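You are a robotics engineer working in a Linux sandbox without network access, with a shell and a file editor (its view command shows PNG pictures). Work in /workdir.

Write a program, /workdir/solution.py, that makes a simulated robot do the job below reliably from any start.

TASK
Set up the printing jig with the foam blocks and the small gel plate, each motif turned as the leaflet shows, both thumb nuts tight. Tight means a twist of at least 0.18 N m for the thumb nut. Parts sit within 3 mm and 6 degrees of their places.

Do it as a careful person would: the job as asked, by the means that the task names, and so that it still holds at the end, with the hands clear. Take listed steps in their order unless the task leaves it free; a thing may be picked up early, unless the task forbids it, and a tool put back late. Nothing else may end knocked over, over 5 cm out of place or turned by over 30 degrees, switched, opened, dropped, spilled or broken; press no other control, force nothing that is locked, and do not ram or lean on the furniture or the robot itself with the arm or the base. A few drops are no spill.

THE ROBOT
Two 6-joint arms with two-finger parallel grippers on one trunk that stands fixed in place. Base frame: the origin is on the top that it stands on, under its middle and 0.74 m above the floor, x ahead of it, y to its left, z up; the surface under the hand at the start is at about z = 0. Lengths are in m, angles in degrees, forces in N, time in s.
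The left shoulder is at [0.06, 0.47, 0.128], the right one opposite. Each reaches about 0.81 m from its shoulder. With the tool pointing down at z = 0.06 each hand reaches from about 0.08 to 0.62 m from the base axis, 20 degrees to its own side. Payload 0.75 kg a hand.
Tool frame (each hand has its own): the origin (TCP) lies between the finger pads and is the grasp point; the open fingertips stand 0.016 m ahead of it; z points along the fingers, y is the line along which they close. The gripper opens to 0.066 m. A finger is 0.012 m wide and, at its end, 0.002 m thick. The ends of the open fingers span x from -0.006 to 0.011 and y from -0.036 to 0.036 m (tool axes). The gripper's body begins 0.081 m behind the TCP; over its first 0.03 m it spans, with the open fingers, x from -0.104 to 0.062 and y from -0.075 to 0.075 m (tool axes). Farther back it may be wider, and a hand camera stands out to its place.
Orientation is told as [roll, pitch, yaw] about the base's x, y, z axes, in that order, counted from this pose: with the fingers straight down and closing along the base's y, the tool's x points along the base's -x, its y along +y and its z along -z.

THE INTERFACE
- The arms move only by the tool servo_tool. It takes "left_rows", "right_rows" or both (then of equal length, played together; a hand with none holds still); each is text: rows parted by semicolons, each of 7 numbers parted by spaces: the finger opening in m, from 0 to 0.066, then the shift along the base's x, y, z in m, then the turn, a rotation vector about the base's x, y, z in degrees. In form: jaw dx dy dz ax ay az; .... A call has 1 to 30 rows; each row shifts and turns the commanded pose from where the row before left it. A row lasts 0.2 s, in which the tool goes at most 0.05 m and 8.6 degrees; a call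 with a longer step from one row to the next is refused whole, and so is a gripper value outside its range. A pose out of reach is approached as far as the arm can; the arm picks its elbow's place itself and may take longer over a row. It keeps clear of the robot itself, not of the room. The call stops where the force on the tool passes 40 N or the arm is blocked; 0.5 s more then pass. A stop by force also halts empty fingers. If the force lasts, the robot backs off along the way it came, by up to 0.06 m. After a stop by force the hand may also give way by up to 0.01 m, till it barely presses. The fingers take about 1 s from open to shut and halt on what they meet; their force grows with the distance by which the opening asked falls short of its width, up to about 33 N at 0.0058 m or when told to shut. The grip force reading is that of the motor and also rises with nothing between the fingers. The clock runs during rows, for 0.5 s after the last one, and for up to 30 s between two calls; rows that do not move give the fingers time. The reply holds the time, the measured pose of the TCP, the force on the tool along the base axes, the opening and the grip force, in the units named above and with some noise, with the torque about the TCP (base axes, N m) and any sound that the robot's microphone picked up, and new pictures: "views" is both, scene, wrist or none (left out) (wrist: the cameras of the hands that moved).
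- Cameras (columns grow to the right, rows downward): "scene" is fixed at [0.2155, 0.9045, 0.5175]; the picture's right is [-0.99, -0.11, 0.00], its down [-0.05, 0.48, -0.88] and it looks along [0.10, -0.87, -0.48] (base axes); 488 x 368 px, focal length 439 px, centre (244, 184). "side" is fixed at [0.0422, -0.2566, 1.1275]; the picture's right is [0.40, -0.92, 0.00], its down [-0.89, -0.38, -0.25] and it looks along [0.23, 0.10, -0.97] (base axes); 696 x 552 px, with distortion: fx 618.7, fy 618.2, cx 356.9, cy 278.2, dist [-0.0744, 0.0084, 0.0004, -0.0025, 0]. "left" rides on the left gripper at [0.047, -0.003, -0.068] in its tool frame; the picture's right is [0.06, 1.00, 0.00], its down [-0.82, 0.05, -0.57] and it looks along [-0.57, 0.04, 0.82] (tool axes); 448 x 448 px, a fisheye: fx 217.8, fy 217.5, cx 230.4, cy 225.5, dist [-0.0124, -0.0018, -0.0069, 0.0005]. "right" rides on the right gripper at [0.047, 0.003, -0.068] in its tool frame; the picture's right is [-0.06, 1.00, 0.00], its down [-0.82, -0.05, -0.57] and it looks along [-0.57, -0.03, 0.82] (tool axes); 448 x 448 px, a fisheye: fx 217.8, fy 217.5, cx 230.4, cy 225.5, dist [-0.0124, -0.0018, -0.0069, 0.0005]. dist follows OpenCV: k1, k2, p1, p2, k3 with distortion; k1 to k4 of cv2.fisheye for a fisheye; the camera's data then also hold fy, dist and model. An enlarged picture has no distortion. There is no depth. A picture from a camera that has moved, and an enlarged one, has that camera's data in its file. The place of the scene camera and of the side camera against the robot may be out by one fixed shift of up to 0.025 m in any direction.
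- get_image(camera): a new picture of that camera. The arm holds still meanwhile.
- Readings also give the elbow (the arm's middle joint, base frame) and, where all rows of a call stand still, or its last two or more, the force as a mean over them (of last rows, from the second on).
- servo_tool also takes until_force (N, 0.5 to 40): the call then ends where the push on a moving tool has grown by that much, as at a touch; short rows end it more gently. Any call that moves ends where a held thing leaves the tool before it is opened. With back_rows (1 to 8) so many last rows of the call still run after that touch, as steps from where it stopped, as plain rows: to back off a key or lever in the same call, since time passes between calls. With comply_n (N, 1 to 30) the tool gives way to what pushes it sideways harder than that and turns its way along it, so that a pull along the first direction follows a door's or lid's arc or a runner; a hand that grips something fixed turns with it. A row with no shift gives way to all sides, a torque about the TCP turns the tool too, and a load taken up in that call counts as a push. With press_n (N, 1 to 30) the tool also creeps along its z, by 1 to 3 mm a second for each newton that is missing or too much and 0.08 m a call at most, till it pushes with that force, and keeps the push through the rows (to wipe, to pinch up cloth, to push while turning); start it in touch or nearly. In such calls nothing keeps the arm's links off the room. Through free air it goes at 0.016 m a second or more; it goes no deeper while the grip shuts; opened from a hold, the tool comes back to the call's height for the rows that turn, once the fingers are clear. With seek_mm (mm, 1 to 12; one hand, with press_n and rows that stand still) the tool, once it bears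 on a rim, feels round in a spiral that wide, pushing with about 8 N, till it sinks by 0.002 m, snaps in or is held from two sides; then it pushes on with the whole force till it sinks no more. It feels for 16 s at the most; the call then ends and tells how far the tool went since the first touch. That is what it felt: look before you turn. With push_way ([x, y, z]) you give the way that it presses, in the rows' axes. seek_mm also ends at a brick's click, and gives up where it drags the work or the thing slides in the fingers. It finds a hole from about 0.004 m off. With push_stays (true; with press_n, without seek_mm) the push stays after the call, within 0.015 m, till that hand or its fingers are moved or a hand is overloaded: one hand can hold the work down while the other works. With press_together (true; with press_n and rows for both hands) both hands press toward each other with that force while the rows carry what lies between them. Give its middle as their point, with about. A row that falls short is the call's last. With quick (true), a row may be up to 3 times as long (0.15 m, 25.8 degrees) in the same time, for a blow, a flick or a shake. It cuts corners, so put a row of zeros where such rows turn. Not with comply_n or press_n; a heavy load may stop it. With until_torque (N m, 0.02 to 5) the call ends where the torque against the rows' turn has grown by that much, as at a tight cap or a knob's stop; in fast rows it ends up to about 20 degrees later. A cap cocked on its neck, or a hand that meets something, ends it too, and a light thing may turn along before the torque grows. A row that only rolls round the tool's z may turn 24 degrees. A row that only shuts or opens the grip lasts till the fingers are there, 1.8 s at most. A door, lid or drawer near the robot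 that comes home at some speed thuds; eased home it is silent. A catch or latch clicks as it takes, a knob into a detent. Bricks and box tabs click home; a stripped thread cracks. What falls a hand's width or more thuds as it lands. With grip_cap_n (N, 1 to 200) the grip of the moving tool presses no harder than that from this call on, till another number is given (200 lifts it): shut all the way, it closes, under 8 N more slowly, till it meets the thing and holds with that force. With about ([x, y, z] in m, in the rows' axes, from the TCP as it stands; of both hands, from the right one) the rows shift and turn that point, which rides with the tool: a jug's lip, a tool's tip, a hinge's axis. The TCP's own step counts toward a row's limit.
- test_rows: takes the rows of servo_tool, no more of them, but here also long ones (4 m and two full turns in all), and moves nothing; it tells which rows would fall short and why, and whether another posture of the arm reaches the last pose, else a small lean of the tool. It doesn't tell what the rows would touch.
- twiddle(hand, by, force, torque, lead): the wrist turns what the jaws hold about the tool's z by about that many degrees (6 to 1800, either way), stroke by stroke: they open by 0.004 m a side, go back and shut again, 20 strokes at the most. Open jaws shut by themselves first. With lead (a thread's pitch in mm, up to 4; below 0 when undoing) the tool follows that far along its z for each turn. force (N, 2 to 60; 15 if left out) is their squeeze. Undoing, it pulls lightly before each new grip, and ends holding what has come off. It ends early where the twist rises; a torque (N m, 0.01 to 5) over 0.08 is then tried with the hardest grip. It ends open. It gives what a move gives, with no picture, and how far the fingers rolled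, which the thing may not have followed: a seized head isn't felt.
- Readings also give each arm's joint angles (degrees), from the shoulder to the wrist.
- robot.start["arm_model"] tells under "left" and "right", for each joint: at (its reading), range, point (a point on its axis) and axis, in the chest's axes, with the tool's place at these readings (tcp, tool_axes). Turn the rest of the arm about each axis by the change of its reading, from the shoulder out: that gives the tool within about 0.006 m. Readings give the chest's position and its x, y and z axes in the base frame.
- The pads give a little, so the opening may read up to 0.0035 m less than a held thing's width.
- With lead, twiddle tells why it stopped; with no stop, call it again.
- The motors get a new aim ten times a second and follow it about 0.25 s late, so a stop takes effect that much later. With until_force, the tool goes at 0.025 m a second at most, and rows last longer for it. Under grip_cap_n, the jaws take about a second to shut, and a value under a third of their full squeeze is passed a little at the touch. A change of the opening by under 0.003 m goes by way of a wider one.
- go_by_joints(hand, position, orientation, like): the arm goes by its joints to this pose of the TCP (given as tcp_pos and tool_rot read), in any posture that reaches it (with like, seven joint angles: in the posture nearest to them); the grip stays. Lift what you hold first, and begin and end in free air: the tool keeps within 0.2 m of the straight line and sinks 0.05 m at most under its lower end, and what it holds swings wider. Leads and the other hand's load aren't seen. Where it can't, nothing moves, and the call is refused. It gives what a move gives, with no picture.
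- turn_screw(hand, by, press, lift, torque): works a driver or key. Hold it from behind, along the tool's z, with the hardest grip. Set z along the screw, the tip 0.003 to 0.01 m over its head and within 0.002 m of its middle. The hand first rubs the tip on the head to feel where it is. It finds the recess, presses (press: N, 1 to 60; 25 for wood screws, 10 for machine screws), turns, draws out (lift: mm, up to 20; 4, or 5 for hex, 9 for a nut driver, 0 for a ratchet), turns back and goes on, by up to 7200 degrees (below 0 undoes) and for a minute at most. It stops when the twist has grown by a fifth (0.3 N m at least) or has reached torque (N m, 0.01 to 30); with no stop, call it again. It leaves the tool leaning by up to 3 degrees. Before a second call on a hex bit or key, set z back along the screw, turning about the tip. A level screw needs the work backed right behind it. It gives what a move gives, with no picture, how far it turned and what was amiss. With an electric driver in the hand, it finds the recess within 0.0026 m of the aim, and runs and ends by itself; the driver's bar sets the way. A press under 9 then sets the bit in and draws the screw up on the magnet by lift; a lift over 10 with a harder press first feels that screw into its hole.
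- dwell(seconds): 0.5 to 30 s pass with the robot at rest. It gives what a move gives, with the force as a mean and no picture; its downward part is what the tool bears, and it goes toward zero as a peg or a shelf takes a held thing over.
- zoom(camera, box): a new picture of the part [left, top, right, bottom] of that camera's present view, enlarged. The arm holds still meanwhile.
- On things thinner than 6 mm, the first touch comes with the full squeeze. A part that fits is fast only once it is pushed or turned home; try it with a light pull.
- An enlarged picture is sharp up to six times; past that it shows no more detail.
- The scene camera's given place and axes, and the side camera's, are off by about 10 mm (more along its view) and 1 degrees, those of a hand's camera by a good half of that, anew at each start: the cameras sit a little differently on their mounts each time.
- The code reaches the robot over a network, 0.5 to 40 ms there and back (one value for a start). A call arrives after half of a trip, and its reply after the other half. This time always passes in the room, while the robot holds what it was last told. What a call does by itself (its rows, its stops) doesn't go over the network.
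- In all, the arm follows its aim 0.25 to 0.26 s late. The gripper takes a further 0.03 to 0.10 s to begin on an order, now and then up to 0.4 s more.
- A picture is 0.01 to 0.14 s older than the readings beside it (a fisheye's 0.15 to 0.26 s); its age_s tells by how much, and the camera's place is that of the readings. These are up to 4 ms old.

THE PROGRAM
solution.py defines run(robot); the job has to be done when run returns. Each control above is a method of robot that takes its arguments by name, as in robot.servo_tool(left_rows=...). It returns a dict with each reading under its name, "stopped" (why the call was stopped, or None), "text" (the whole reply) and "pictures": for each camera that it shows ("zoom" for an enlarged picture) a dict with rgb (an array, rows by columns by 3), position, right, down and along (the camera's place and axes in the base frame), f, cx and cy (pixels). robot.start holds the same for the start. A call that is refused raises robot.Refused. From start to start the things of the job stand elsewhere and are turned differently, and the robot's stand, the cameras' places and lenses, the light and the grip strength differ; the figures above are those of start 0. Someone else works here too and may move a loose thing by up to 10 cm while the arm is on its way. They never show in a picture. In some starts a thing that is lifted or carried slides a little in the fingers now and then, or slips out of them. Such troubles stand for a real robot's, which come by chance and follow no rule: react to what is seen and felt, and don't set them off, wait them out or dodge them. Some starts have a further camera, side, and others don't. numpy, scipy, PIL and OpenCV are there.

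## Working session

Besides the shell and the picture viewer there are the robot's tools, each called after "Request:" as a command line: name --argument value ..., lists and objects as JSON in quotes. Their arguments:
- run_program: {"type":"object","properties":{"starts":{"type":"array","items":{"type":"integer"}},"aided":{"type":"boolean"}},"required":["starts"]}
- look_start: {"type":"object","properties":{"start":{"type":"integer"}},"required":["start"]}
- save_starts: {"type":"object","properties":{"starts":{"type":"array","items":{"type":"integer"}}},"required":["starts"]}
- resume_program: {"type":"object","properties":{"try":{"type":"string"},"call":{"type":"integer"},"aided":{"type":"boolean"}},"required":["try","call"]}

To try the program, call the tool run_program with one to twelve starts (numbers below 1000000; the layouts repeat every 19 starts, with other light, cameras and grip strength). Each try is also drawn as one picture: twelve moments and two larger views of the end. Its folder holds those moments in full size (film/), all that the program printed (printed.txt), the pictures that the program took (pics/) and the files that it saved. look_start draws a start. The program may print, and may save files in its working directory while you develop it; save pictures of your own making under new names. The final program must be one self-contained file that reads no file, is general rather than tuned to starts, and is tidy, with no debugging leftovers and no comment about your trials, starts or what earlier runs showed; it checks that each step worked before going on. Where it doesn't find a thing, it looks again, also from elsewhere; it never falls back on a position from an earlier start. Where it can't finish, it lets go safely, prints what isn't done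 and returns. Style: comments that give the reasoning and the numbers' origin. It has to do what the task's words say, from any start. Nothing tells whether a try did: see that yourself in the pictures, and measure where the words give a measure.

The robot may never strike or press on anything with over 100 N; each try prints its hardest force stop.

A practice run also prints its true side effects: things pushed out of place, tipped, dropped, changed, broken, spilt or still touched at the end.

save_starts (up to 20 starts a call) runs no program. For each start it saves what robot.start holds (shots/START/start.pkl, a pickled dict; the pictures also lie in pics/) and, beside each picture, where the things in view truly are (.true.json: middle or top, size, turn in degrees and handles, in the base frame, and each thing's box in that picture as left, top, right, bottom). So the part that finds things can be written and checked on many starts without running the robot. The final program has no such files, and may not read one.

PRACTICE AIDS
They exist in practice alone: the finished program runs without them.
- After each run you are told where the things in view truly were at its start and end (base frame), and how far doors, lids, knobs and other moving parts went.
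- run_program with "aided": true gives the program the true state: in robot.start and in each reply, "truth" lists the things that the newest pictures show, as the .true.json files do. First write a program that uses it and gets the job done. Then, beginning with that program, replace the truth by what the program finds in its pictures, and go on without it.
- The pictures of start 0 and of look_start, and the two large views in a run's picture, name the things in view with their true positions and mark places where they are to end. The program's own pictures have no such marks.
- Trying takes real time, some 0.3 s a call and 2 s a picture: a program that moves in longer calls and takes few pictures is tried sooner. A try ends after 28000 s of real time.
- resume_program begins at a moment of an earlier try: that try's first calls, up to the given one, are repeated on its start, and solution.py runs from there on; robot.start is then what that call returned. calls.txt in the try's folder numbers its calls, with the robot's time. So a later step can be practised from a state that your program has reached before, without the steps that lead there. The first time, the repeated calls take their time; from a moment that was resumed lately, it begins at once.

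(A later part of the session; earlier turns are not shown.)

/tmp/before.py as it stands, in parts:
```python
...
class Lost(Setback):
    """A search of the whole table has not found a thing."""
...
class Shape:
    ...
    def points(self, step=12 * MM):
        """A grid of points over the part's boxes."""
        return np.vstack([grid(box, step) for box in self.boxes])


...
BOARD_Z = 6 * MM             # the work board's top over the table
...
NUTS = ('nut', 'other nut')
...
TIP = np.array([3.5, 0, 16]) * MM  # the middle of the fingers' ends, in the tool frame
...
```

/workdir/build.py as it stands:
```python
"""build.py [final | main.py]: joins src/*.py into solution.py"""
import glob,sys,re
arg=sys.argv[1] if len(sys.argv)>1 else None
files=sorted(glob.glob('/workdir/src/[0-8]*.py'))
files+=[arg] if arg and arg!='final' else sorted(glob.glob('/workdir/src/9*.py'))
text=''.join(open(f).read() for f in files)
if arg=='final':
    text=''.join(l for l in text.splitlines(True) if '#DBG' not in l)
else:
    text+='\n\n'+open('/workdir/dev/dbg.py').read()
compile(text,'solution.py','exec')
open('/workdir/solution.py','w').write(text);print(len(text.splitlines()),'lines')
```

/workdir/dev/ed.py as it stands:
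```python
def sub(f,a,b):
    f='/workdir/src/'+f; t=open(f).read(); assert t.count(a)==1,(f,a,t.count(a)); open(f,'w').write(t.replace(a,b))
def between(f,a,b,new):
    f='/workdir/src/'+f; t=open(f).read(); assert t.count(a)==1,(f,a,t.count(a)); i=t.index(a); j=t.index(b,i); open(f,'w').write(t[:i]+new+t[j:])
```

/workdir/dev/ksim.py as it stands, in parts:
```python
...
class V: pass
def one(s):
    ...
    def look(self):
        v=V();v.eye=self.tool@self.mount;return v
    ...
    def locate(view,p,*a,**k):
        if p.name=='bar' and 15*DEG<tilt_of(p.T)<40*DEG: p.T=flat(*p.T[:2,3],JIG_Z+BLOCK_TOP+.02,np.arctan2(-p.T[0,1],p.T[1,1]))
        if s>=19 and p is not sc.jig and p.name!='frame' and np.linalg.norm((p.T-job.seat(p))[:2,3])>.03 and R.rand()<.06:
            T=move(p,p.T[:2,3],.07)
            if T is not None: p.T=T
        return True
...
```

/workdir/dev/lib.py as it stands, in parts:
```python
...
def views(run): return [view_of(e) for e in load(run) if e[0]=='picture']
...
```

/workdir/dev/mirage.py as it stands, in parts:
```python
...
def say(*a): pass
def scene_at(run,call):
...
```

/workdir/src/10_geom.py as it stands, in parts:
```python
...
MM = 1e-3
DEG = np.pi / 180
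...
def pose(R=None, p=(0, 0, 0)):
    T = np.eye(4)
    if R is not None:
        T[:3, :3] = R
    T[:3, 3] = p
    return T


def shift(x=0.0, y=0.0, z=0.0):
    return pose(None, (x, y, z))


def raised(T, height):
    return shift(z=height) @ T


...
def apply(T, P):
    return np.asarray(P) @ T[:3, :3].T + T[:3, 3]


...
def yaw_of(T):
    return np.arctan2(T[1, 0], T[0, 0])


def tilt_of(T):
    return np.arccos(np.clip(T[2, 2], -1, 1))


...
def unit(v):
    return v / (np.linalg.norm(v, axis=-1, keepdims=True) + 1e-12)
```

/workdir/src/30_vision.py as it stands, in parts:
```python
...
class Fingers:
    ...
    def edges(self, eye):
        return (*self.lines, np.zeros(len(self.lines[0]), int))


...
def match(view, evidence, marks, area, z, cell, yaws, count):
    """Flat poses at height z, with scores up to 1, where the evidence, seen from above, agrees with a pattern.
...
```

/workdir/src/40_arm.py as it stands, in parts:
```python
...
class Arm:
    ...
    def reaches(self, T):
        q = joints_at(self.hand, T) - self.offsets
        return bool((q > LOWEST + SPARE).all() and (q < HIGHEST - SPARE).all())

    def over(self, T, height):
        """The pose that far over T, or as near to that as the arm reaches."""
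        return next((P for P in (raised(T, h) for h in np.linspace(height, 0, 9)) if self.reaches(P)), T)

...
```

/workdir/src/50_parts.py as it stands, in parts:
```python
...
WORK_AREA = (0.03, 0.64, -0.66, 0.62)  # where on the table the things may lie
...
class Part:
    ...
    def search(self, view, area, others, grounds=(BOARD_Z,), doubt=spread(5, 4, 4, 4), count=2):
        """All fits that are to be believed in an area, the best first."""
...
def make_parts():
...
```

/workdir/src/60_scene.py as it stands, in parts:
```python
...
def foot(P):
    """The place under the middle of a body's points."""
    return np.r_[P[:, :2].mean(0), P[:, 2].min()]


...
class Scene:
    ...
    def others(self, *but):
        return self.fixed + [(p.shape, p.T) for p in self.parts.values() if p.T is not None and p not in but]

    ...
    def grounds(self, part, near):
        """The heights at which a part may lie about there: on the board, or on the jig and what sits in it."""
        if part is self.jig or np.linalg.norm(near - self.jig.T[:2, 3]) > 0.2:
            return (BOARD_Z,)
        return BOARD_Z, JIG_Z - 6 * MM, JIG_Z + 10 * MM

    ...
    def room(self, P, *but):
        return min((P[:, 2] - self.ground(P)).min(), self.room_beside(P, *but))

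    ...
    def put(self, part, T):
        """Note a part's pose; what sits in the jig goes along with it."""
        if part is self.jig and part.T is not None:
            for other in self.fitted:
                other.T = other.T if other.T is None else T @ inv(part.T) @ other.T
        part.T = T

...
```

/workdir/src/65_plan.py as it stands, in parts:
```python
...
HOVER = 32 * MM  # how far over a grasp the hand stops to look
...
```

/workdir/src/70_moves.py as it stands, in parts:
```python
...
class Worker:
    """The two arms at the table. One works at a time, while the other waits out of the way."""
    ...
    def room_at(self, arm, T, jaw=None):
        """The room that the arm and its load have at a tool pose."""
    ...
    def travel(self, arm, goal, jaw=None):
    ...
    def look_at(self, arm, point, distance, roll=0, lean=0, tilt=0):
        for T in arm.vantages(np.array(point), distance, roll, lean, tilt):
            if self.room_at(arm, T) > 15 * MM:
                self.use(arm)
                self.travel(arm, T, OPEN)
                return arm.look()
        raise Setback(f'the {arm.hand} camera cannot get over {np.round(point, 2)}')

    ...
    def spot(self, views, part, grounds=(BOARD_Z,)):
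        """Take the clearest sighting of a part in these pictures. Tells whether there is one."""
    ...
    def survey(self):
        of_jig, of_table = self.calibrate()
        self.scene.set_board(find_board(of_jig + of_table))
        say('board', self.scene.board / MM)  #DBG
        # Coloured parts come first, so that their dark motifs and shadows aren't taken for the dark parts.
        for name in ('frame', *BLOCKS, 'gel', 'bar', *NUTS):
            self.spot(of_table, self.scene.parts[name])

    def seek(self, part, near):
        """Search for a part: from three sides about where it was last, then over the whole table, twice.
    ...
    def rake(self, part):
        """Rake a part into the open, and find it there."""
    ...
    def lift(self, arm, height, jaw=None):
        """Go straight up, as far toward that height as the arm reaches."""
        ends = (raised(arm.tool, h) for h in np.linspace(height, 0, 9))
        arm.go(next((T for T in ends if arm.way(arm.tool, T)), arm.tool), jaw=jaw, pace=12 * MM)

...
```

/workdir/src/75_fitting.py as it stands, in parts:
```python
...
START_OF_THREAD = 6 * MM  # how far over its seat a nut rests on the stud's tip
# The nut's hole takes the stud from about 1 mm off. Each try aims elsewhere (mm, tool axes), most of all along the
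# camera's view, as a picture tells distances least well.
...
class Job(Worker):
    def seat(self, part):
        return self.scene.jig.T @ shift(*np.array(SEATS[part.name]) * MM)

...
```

View /workdir/dev/s.png

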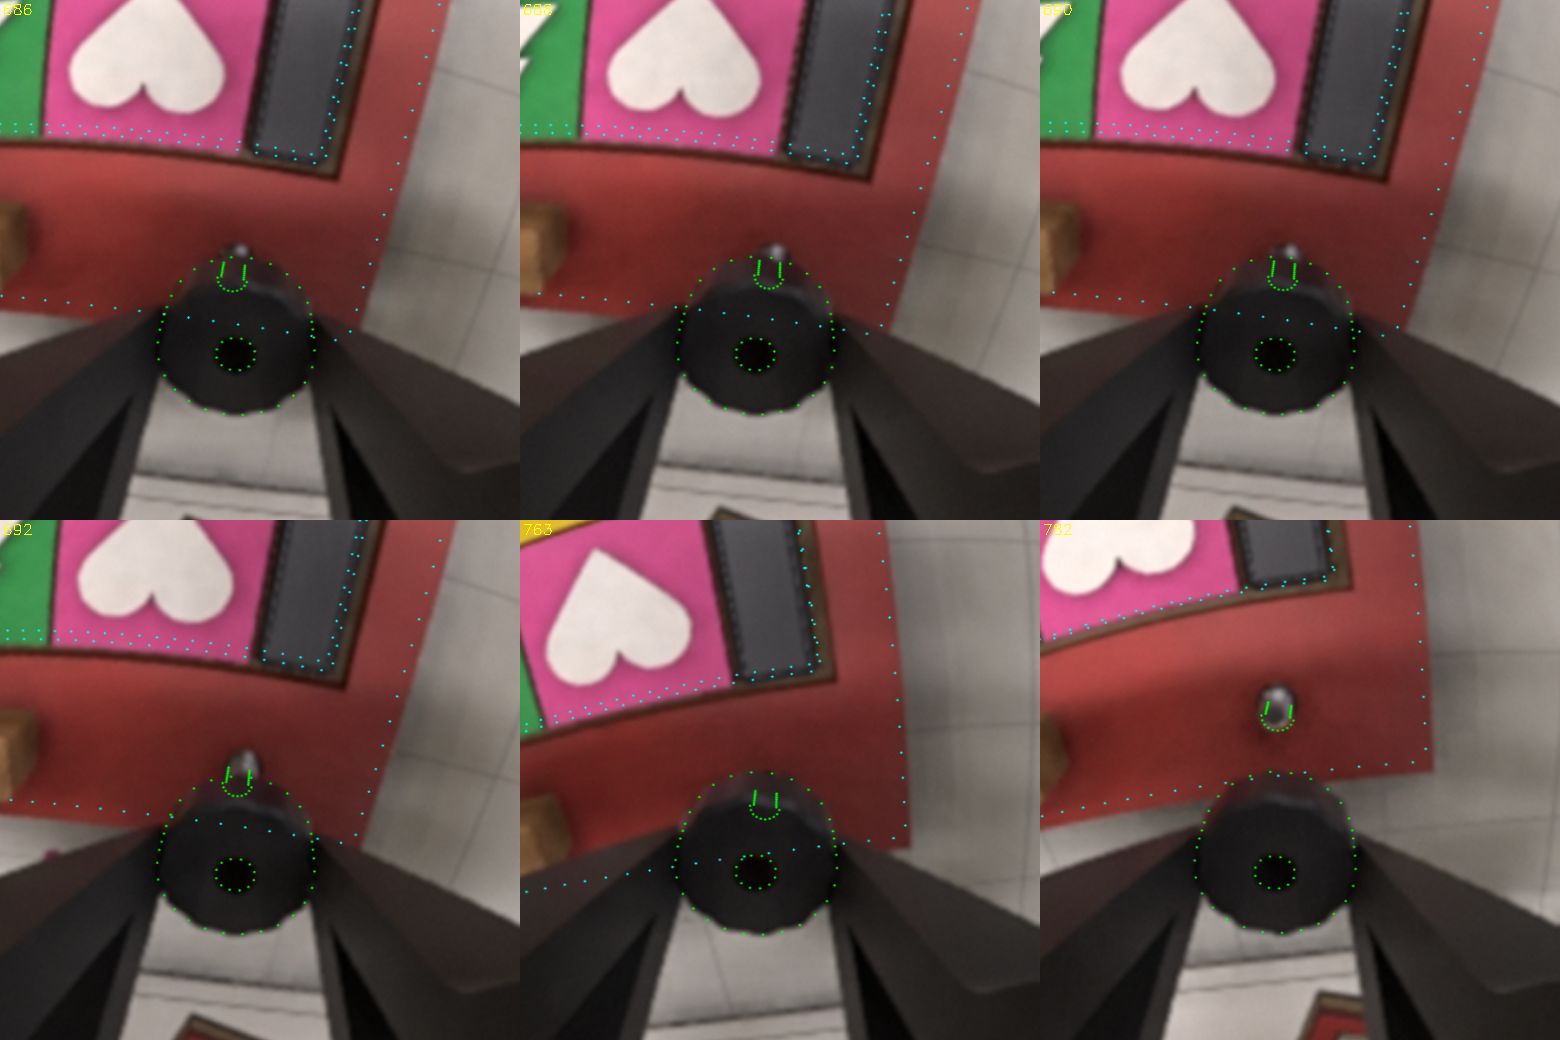

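```bash
cd /workdir; cp -r src src_old_042; sed -n 116,160p src/70_moves.py; grep -n "def sight_stud" -A24 src/75_fitting.py; grep -n "least" src/*.py | grep -v "least_sq"; python3 - <<'E'
exec(open('/workdir/dev/lib.py').read())
print({n:p.least/0.4 for n,p in make_parts().items()})
E
```

```text
    def spot(self, views, part, grounds=(BOARD_Z,)):
        """Take the clearest sighting of a part in these pictures. Tells whether there is one."""
        others = self.scene.others(part)
        found = []
        for view in views:
            for f in part.search(view, WORK_AREA, others, grounds, count=6 if part.colour == 'dark' else 2):
                # A near sighting counts for more, and one that floats in the air for less.
                floating = self.scene.room(foot(apply(f.T, part.hull))[None], part)
                found.append((f.share - np.linalg.norm(f.T[:3, 3] - view.eye[:3, 3]) - 12 * abs(floating), f))
        if found:
            self.scene.put(part, max(found, key=lambda f: f[0])[1].T)
        say('spot', part.name, len(found), found and (part.T[:3, 3] / MM, round(yaw_of(part.T) / DEG), round(tilt_of(part.T) / DEG), round(max(found, key=lambda f: f[0])[1].share, 2)))  #DBG
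        return bool(found)

    def survey(self):
        of_jig, of_table = self.calibrate()
        self.scene.set_board(find_board(of_jig + of_table))
        say('board', self.scene.board / MM)  #DBG
        # Coloured parts come first, so that their dark motifs and shadows aren't taken for the dark parts.
        for name in ('frame', *BLOCKS, 'gel', 'bar', *NUTS):
            self.spot(of_table, self.scene.parts[name])

    def seek(self, part, near):
        """Search for a part: from three sides about where it was last, then over the whole table, twice.

        Returns the picture that shows it."""
        nearest = min(self.arms,
                      key=lambda arm: np.linalg.norm(SHOULDER[arm.hand][:2] - near) - 0.15 * (arm in self.busy))
        places = sorted(((arm, xy) for arm in self.arms for xy in SURVEY[arm.hand]),
                        key=lambda p: (p[0] is not nearest, np.linalg.norm(p[1] - near)))
        looks = [(nearest, near, roll) for roll in (0, 90, -90)] + [(*p, roll) for roll in (0, 110) for p in places]
        for arm, xy, roll in looks:
            try:
                view = self.look_at(arm, (*xy, 0.02), max(0.14, 1.4 * part.size), roll)
            except Setback:
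                continue
            if self.spot([view], part, self.scene.grounds(part, np.array(xy))):
                return view
        raise Lost(f'the {part.name} is not to be found')

    def rake(self, part):
        """Rake a part into the open, and find it there."""
        arm, start, end = plan_raking(self.scene, self.arms, part)
        self.use(arm)
        self.travel(arm, raised(start, HOVER), 0)
228:    def sight_stud(self, turn):
229-        """The held nut's seat, from one picture of nut and stud: the jig's pose gives it to a millimetre only."""
230-        grasp, arm, part = self.held, self.held.arm, self.held.part
231-        for aside in np.array([16, 24, 32, 20]) * MM:  # right over it, the nut would hide the stud from the camera
232-            T = arm.over(raised(self.seat(part) @ turn, 14 * MM) @ grasp.G, 6 * MM)
233-            beside = shift(*(-aside * unit(T[:3, 0] * (1, 1, 0)))) @ T
234-            self.travel(arm, beside if arm.reaches(beside) and self.room_at(arm, beside) > 4 * MM else T)
235-            view = arm.look()
236-            self.check_hold(view)
237-            if apply(grasp.G, TIP)[2] > -3.5 * MM:
238-                raise Setback(f'the {part.name} has slid to the ends of the fingers')
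239-            if not self.find_jig(arm, view):
240-                continue
241-            found = fit_around(view, STUD, self.seat(part), spread(0.1, 0.1, 1.5, 0.3), 3, [(NUT, part.T)])
242-            say('stud', found.seen, found.share, self.misplacement(part, found.T)[3:] / MM)  #DBG
243-            log('stud', self.seat(part), (found.T, found.seen, found.share))  #DBG
244-            if found.seen > 15 and found.share > 0.55:
245-                return found.T
246-        return self.seat(part)
247-
248-    def comes_loose(self, rise=5 * MM):
249-        """Whether a light pull lifts the held nut by more than rise. If not, the thread has it, and it is let go.
250-
251-        Of the pull of 7 mm, a loose nut follows 4 or more; a fast one, which lifts the jig's corner, mostly under 2."""
252-        arm, before = self.held.arm, self.held.arm.tool
src/40_arm.py:193:        The joints with the least play do most of it; those with much would stick and then jump."""
src/50_parts.py:33:        self.least = 0.4 * len(shape.edges(np.array([0.05, 0.05, 0.2]))[0])
src/50_parts.py:67:        believed = [f for f in fits if f.share > self.good and f.seen > self.least]
src/60_scene.py:56:        least = 25 * MM
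src/60_scene.py:61:                least = min(least, shape.distance(local[near]).min())
src/60_scene.py:62:        return least
src/60_scene.py:98:        believed = found.share > (0.48 if part.name in NUTS else part.good) and found.seen > min(part.least, 45)
src/70_moves.py:54:        least = min(4 * MM, self.room_at(arm, start, jaw), max(0, self.room_at(arm, goal, jaw))) - MM
src/70_moves.py:60:                if room > max(ample, least):
src/70_moves.py:62:        if best[0] < least:
src/75_fitting.py:30:# camera's view, as a picture tells distances least well.
{'jig': 457.0, 'frame': 525.0, 'bar': 122.0, 'gel': 200.0, 'heart': 102.0, 'tree': 106.00000000000001, 'house': 112.0, 'fish': 102.0, 'moon': 106.00000000000001, 'boat': 118.0, 'nut': 44.0, 'other nut': 44.0}
```

```bash
cd /workdir; python3 - <<'E'
exec(open('/workdir/dev/ed.py').read())
between('70_moves.py','    def spot(self, views, part','    def survey(self):','''    def sightings(self, view, part, grounds=(BOARD_Z,)):
        """Each sighting of a part in a picture: its worth, its pose and that picture.

        A near sighting is worth more; one that floats in the air, overlaps something or is partly hidden, less."""
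        scene, found = self.scene, []
        for f in part.search(view, WORK_AREA, scene.others(part), grounds, count=6 if part.colour == 'dark' else 2):
            body = apply(f.T, part.hull)
            floating, overlap = abs(scene.room(foot(body)[None], part)), max(0, -scene.room(body, part) - MM)
            distance, hidden = np.linalg.norm(f.T[:3, 3] - view.eye[:3, 3]), max(0, 1 - f.seen / part.whole)
            found.append((f.share - distance - 12 * floating - 20 * overlap - 0.6 * hidden, f.T, view))
        return found

    def believe(self, part, sightings):
        """Take the best of the sightings for the part's pose. Returns its picture."""
        worth, T, view = max(sightings, key=lambda s: s[0])  #DBG
        say('spot', part.name, len(sightings), T[:3, 3] / MM, round(yaw_of(T) / DEG), round(tilt_of(T) / DEG), float(worth))  #DBG
        _, T, view = max(sightings, key=lambda s: s[0])
        self.scene.put(part, T)
        return view

''')
sub('70_moves.py','''            self.spot(of_table, self.scene.parts[name])
''','''            part = self.scene.parts[name]
            found = [sighting for view in of_table for sighting in self.sightings(view, part)]
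            if found:
                self.believe(part, found)
''')
between('70_moves.py','        for arm, xy, roll in looks:','    def rake(self, part):','''        # The jig's dark side and the leaflet's drawings can pass for a nut. Such a sighting is worth 0.3 at most,
        # and a true one from close by 0.4 or more; so the search goes on past a doubtful one.
        enough, found = 0.36 if part.name in NUTS else -np.inf, []
        for arm, xy, roll in looks:
            with suppress(Setback):
                view = self.look_at(arm, (*xy, 0.02), max(0.14, 1.4 * part.size), roll)
                found += self.sightings(view, part, self.scene.grounds(part, np.array(xy)))
                say('  sought', part.name, np.array([s[0] for s in found if s[2] is view]))  #DBG
            if any(worth > enough for worth, _, _ in found):
                break
        if not found:
            raise Lost(f'the {part.name} is not to be found')
        return self.believe(part, found)

''')
sub('50_parts.py','''        self.least = 0.4 * len(shape.edges(np.array([0.05, 0.05, 0.2]))[0])
''','''        self.whole = len(shape.edges(np.array([0.05, 0.05, 0.2]))[0])  # its edge points, when nothing hides it
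''')
sub('50_parts.py','f.seen > self.least]','f.seen > 0.4 * self.whole]')
sub('60_scene.py','''        believed = found.share > (0.48 if part.name in NUTS else part.good) and found.seen > min(part.least, 45)
''','''        believed = found.share > (0.48 if part.name in NUTS else part.good) and found.seen > min(0.4 * part.whole, 45)
''')
between('75_fitting.py','        for aside in np.array([16, 24, 32, 20])','            view = arm.look()','''
        def vantage(back, aside):
            T = arm.over(raised(self.seat(part) @ turn, 14 * MM) @ grasp.G, 6 * MM)
            return shift(*(np.array([-back, aside]) * MM @ unit(T[:3, :2].T * (1, 1, 0)))) @ T

        steps = [step for step in STUD_VIEWS if arm.reaches(vantage(*step)) and self.room_at(arm, vantage(*step)) > 4 * MM]
        for step in steps[:4] or [(0, 0)]:
            self.travel(arm, vantage(*step))
''')
sub('75_fitting.py','''# The nut's hole takes the stud from about 1 mm off.''','''# Right over its stud, a held nut hides it. These steps back and aside (mm) show it, if the arm reaches them.
STUD_VIEWS = ((16, 0), (24, 0), (32, 0), (20, 0), (8, 20), (8, -20), (0, 22), (0, -22), (-6, 24), (-6, -24))
# The nut's hole takes the stud from about 1 mm off.''')
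E
grep -n "\.spot(\|\.least" src/*.py dev/ksim.py dev/*.py | grep -v solution_ | head; python3 build.py
cat > dev/mirage2.py <<'E'
exec(open('/workdir/dev/mirage.py').read().split("if __name__")[0])
for run in sys.argv[1:]:
    V={v.call:v for v in views(run)}
    for l in open(f'/workdir/runs/{run}/say.txt'):
        m=re.match(r'\[(\d+) \S+ \S+ spot (nut|other nut) (\d)',l)
        if not m or int(m[1])<50 or m[3]=='0': continue
        c=int(m[1]); sc=scene_at(run,max(c,302) if '036' in run else c); part=sc.parts[m[2]]; v=V.get(c)
        if v is None: continue
        w=Worker.__new__(Worker); w.scene=sc
        aim=apply(v.arm.tool,(0.015,0,0.14))[:2]
        print(run,c,[(tuple((T[:3,3]/MM).round().astype(int).tolist()),round(float(s),2)) for s,T,_ in w.sightings(v,part,sc.grounds(part,aim))],flush=True)
E
export OMP_NUM_THREADS=1; (python3 dev/mirage2.py 042_start94 029_start37 041_start92 041_start82 > /tmp/m1.txt 2>&1 & python3 dev/mirage2.py 036_start71 033_start60 031_start38 029_start22 > /tmp/m2.txt 2>&1; wait); cat /tmp/m1.txt /tmp/m2.txt
```

```text
dev/t23.py:12:print(bar.least)
dev/t25.py:14:                if f.seen>nut.least: fake.append((round(f.share,2),f.seen,round(np.linalg.norm((f.T-T)[:2,3])/MM)))
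dev/t25.py:15:print(sorted(float(r[0]) for r in real));print([tuple(map(float,f)) for f in sorted(fake)[-25:]],len(fake),nut.least)
dev/t27.py:17:        if job.spot([v],p,sc.grounds(p,np.array([.5,-.04]))):
dev/t28.py:5:    job.spot([v],p,sc.grounds(p,np.array([.5,-.04])))
2081 lines
042_start94 517 [((438, -167, 29), 0.04)]
042_start94 534 [((438, -168, 29), 0.05)]
042_start94 551 [((437, -169, 29), 0.06)]
042_start94 555 [((536, -128, 40), 0.22)]
042_start94 559 [((457, -109, 18), 0.22)]
042_start94 561 [((537, -130, 32), 0.16)]
042_start94 580 [((438, -169, 29), 0.04)]
042_start94 586 [((538, -129, 33), 0.12)]
042_start94 590 [((457, -150, 19), 0.31), ((458, -86, 19), 0.24), ((457, -109, 18), 0.23)]
042_start94 609 [((444, -168, 27), -0.07)]
042_start94 613 [((538, -129, 33), 0.13)]
042_start94 631 [((438, -168, 29), 0.06)]
042_start94 648 [((438, -170, 30), -0.01)]
042_start94 654 [((538, -129, 32), 0.11)]
042_start94 658 [((456, -150, 18), 0.3), ((457, -106, 18), 0.24), ((458, -83, 18), 0.2)]
042_start94 666 [((287, -352, 60), -0.29)]
042_start94 730 [((437, 10, 52), 0.56)]
029_start37 388 [((392, -81, 49), 0.39)]
029_start37 392 [((247, -400, 30), 0.26), ((257, -369, 41), 0.09)]
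029_start37 593 [((433, 25, 54), 0.64)]
041_start92 440 [((435, 15, 51), 0.53)]
041_start92 442 [((435, 15, 53), 0.53), ((439, 11, 43), 0.26)]
041_start82 427 [((240, 19, 22), 0.52), ((239, 17, 32), 0.37)]
036_start71 251 [((534, -226, 36), 0.24)]
036_start71 260 [((509, -58, 26), 0.23)]
036_start71 262 [((506, -43, 22), 0.24), ((536, -227, 37), 0.07)]
036_start71 266 [((503, -43, 22), 0.29), ((506, -40, 18), 0.32)]
036_start71 270 [((503, -42, 22), 0.29), ((508, -42, 8), 0.4)]
036_start71 274 [((502, -43, 22), 0.29), ((508, -42, 7), 0.39)]
036_start71 278 [((508, -42, 8), 0.4)]
036_start71 282 [((503, -43, 22), 0.29), ((508, -42, 8), 0.37), ((539, -222, 33), 0.25), ((540, -71, 41), 0.05)]
036_start71 286 [((508, -42, 8), 0.39)]
036_start71 290 [((503, -43, 22), 0.29), ((506, -39, 19), 0.35)]
036_start71 294 [((503, -43, 22), 0.31), ((508, -42, 8), 0.4)]
036_start71 298 [((502, -43, 22), 0.29), ((508, -42, 7), 0.39)]
036_start71 302 [((538, -56, 54), 0.37)]
033_start60 653 [((307, -524, 21), 0.43)]
033_start60 657 [((307, -525, 21), 0.42)]
033_start60 663 [((305, -524, 19), 0.51)]
033_start60 669 [((305, -523, 19), 0.52)]
033_start60 675 [((305, -524, 19), 0.5)]
033_start60 681 [((305, -523, 19), 0.52)]
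033_start60 686 [((307, -525, 21), 0.42)]
033_start60 692 [((305, -523, 20), 0.5)]
033_start60 697 [((307, -525, 21), 0.42)]
033_start60 701 [((307, -525, 21), 0.4)]
033_start60 707 [((305, -523, 19), 0.49)]
033_start60 714 [((305, -523, 20), 0.48)]
031_start38 465 [((498, -535, 16), 0.45)]
031_start38 469 [((498, -535, 16), 0.44)]
031_start38 473 [((498, -535, 15), 0.46)]
031_start38 477 [((497, -537, 15), 0.44)]
031_start38 481 [((498, -536, 16), 0.45)]
029_start22 560 [((477, -10, 53), 0.63)]
029_start22 600 [((477, 19, 54), 0.45), ((492, 28, 26), 0.4), ((521, -40, 21), 0.34)]
```

```bash
cd /workdir; grep -n "def rake" -A42 src/70_moves.py; grep -n "class Part" -A16 src/50_parts.py
```

```text
170:    def rake(self, part):
171-        """Rake a part into the open, and find it there."""
172-        arm, start, end = plan_raking(self.scene, self.arms, part)
173-        self.use(arm)
174-        self.travel(arm, raised(start, HOVER), 0)
175-        arm.go(raised(start, -RAKE_DEPTH), raised(end, -RAKE_DEPTH), pace=4 * MM, free=False)
176-        say('raked', (arm.tool - end)[:3, 3] / MM)  #DBG
177-        self.lift(arm, HOVER)
178-        self.seek(part, apply(end, TIP)[:2])
179-
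180-    def pick(self, part, goal, way):
181-        """Grip a part so that it can be brought to its goal, or nearer. Returns the rest of the plan."""
182-        scene = self.scene
183-        for _ in range(6):
184-            if part.T is None:
185-                self.seek(part, goal[:2, 3])
186-            try:
187-                grasp, target, final = plan(scene, self.arms, part, goal, way)
188-            except Setback:  # it, or something beside it, may not lie as was thought
189-                scene.review(self.seek(part, part.T[:2, 3]), part)
190-                grasp, target, final = plan(scene, self.arms, part, goal, way)
191-            arm, before, self.chosen = grasp.arm, part.T, grasp
192-            self.use(arm)
193-            self.travel(arm, raised(part.T @ grasp.G, HOVER), OPEN)
194-            view = arm.look()
195-            if not scene.locate(view, part):
196-                self.seek(part, before[:2, 3])
197-                continue
198-            part.T = part.turned_like(part.T, before)
199-            if part.name in NUTS and tilt_of(part.T) < 12 * DEG:  # it stands level; the picture tells that less well
200-                part.T = flat(*part.T[:3, 3], yaw_of(part.T))
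201-            scene.review(view, part)
202-            opening, moved = grasp.taking(part.T)[1], untwist(inv(before) @ part.T)
203-            say('seen', part.name, moved[:3] / DEG, moved[3:] / MM, 'tilt', tilt_of(part.T) / DEG, 'z', part.T[2, 3] / MM, opening)  #DBG
204-            if opening and np.linalg.norm(moved[3:]) < 15 * MM and np.linalg.norm(moved[:3]) < 20 * DEG:
205-                self.close_on(grasp, opening)
206-                # The fingers square and centre the part; only along their faces it stays as it lay.
207-                grasp.G = grasp.G @ twist(untwist(inv(part.T @ grasp.G) @ arm.tool) * (0, 1, 0, 1, 0, 1))
208-                self.held, self.source = grasp, part.T
209-                return target, final
210-        raise Setback(f'the {part.name} does not stay where it is seen')
211-
212-    def close_on(self, grasp, opening):
21:class Part:
22-    """A loose thing. T is its last known pose, or None; failed are the grasps that did not get it home.
23-
24-    It looks the same after a turn by period; postures are the ways to lie that a rough look can't tell
25-    apart; a fit must be borne out by the share good of its edges."""
26-
27-    def __init__(self, name, shape, colour, marks, cell, period, postures=(np.eye(3),), good=0.6, outline=None):
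28-        self.name, self.shape, self.colour, self.marks, self.cell = name, shape, colour, marks, cell * MM
29-        self.period, self.good, self.outline = period * DEG, good, outline
30-        self.postures = [shift(z=shape.low[2]) @ resting(shape, R) for R in postures]
31-        self.size = np.linalg.norm(marks[2][0], axis=1).max() * MM
32-        self.hull, self.T, self.failed = shape.points(15 * MM), None, []
33-        self.whole = len(shape.edges(np.array([0.05, 0.05, 0.2]))[0])  # its edge points, when nothing hides it
34-
35-    def turned_like(self, T, model):
36-        """Of the poses in which the part looks as it does at T, the one that is turned most like model."""
37-        R = T[:3, :3].T @ model[:3, :3]
```

```bash
cd /workdir; python3 - <<'E'
exec(open('/workdir/dev/ed.py').read())
sub('50_parts.py','''        self.hull, self.T, self.failed = shape.points(15 * MM), None, []
''','''        self.hull, self.T, self.failed = shape.points(15 * MM), None, []
        self.absent = []  # places where it was believed to be, and then was not
''')
sub('70_moves.py','''            if not scene.locate(view, part):
                self.seek(part, before[:2, 3])
''','''            if not scene.locate(view, part):
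                part.absent.append(before[:3, 3])
                self.seek(part, before[:2, 3])
''')
sub('70_moves.py','''        self.lift(arm, HOVER)
        self.seek(part, apply(end, TIP)[:2])
''','''        self.lift(arm, HOVER)
        part.absent.append(part.T[:3, 3])
        self.seek(part, apply(end, TIP)[:2])
''')
sub('70_moves.py','''        A near sighting is worth more; one that floats in the air, overlaps something or is partly hidden, less."""
''','''        A near sighting is worth more. One is worth less if it floats in the air, overlaps something, is partly
        hidden, or lies where a closer look has found nothing."""
''')
sub('70_moves.py','''            found.append((f.share - distance - 12 * floating - 20 * overlap - 0.6 * hidden, f.T, view))
''','''            refuted = sum(np.linalg.norm(f.T[:3, 3] - place) < 15 * MM for place in part.absent)
            found.append((f.share - distance - 12 * floating - 20 * overlap - 0.6 * hidden - 0.1 * refuted, f.T, view))
''')
sub('70_moves.py','''        # The jig's dark side and the leaflet's drawings can pass for a nut. Such a sighting is worth 0.3 at most,
        # and a true one from close by 0.4 or more; so the search goes on past a doubtful one.
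''','''        # The jig's dark side and the leaflet's drawings can pass for a nut. Such a sighting is seldom worth over 0.3,
        # and a true one from close by 0.4 or more; so the search goes on past a doubtful one.
''')
E
python3 build.py; grep -n "spot\|sight_stud\|seek" dev/ksim.py | head; OMP_NUM_THREADS=1 timeout 550 python3 dev/ksim.py list 3 18 2>&1 | tail -5; cat res.sh; ls runs/042_start94/state*
```

```text
2086 lines
77:    job.spot=lambda *a:True
3 ok ['r-25:112', 'r0:332'] room 6 elbow 28 relays 1 18s 0 []
18 ok ['r0:332', 'l-10:172'] room 7 elbow 27 relays 2 24s 0 []
bad 0
#!/bin/sh
# res.sh state.pkl [main]
sed "s#@STATE@#/workdir/runs/$1#" ${2:-dev/main_res.py} > dev/_main.py && python3 build.py dev/_main.py
runs/042_start94/state_0_47.pkl
runs/042_start94/state_10_499.pkl
runs/042_start94/state_1_66.pkl
runs/042_start94/state_2_80.pkl
runs/042_start94/state_3_95.pkl
runs/042_start94/state_4_111.pkl
runs/042_start94/state_5_128.pkl
runs/042_start94/state_6_143.pkl
runs/042_start94/state_7_164.pkl
runs/042_start94/state_8_199.pkl
runs/042_start94/state_9_312.pkl
```

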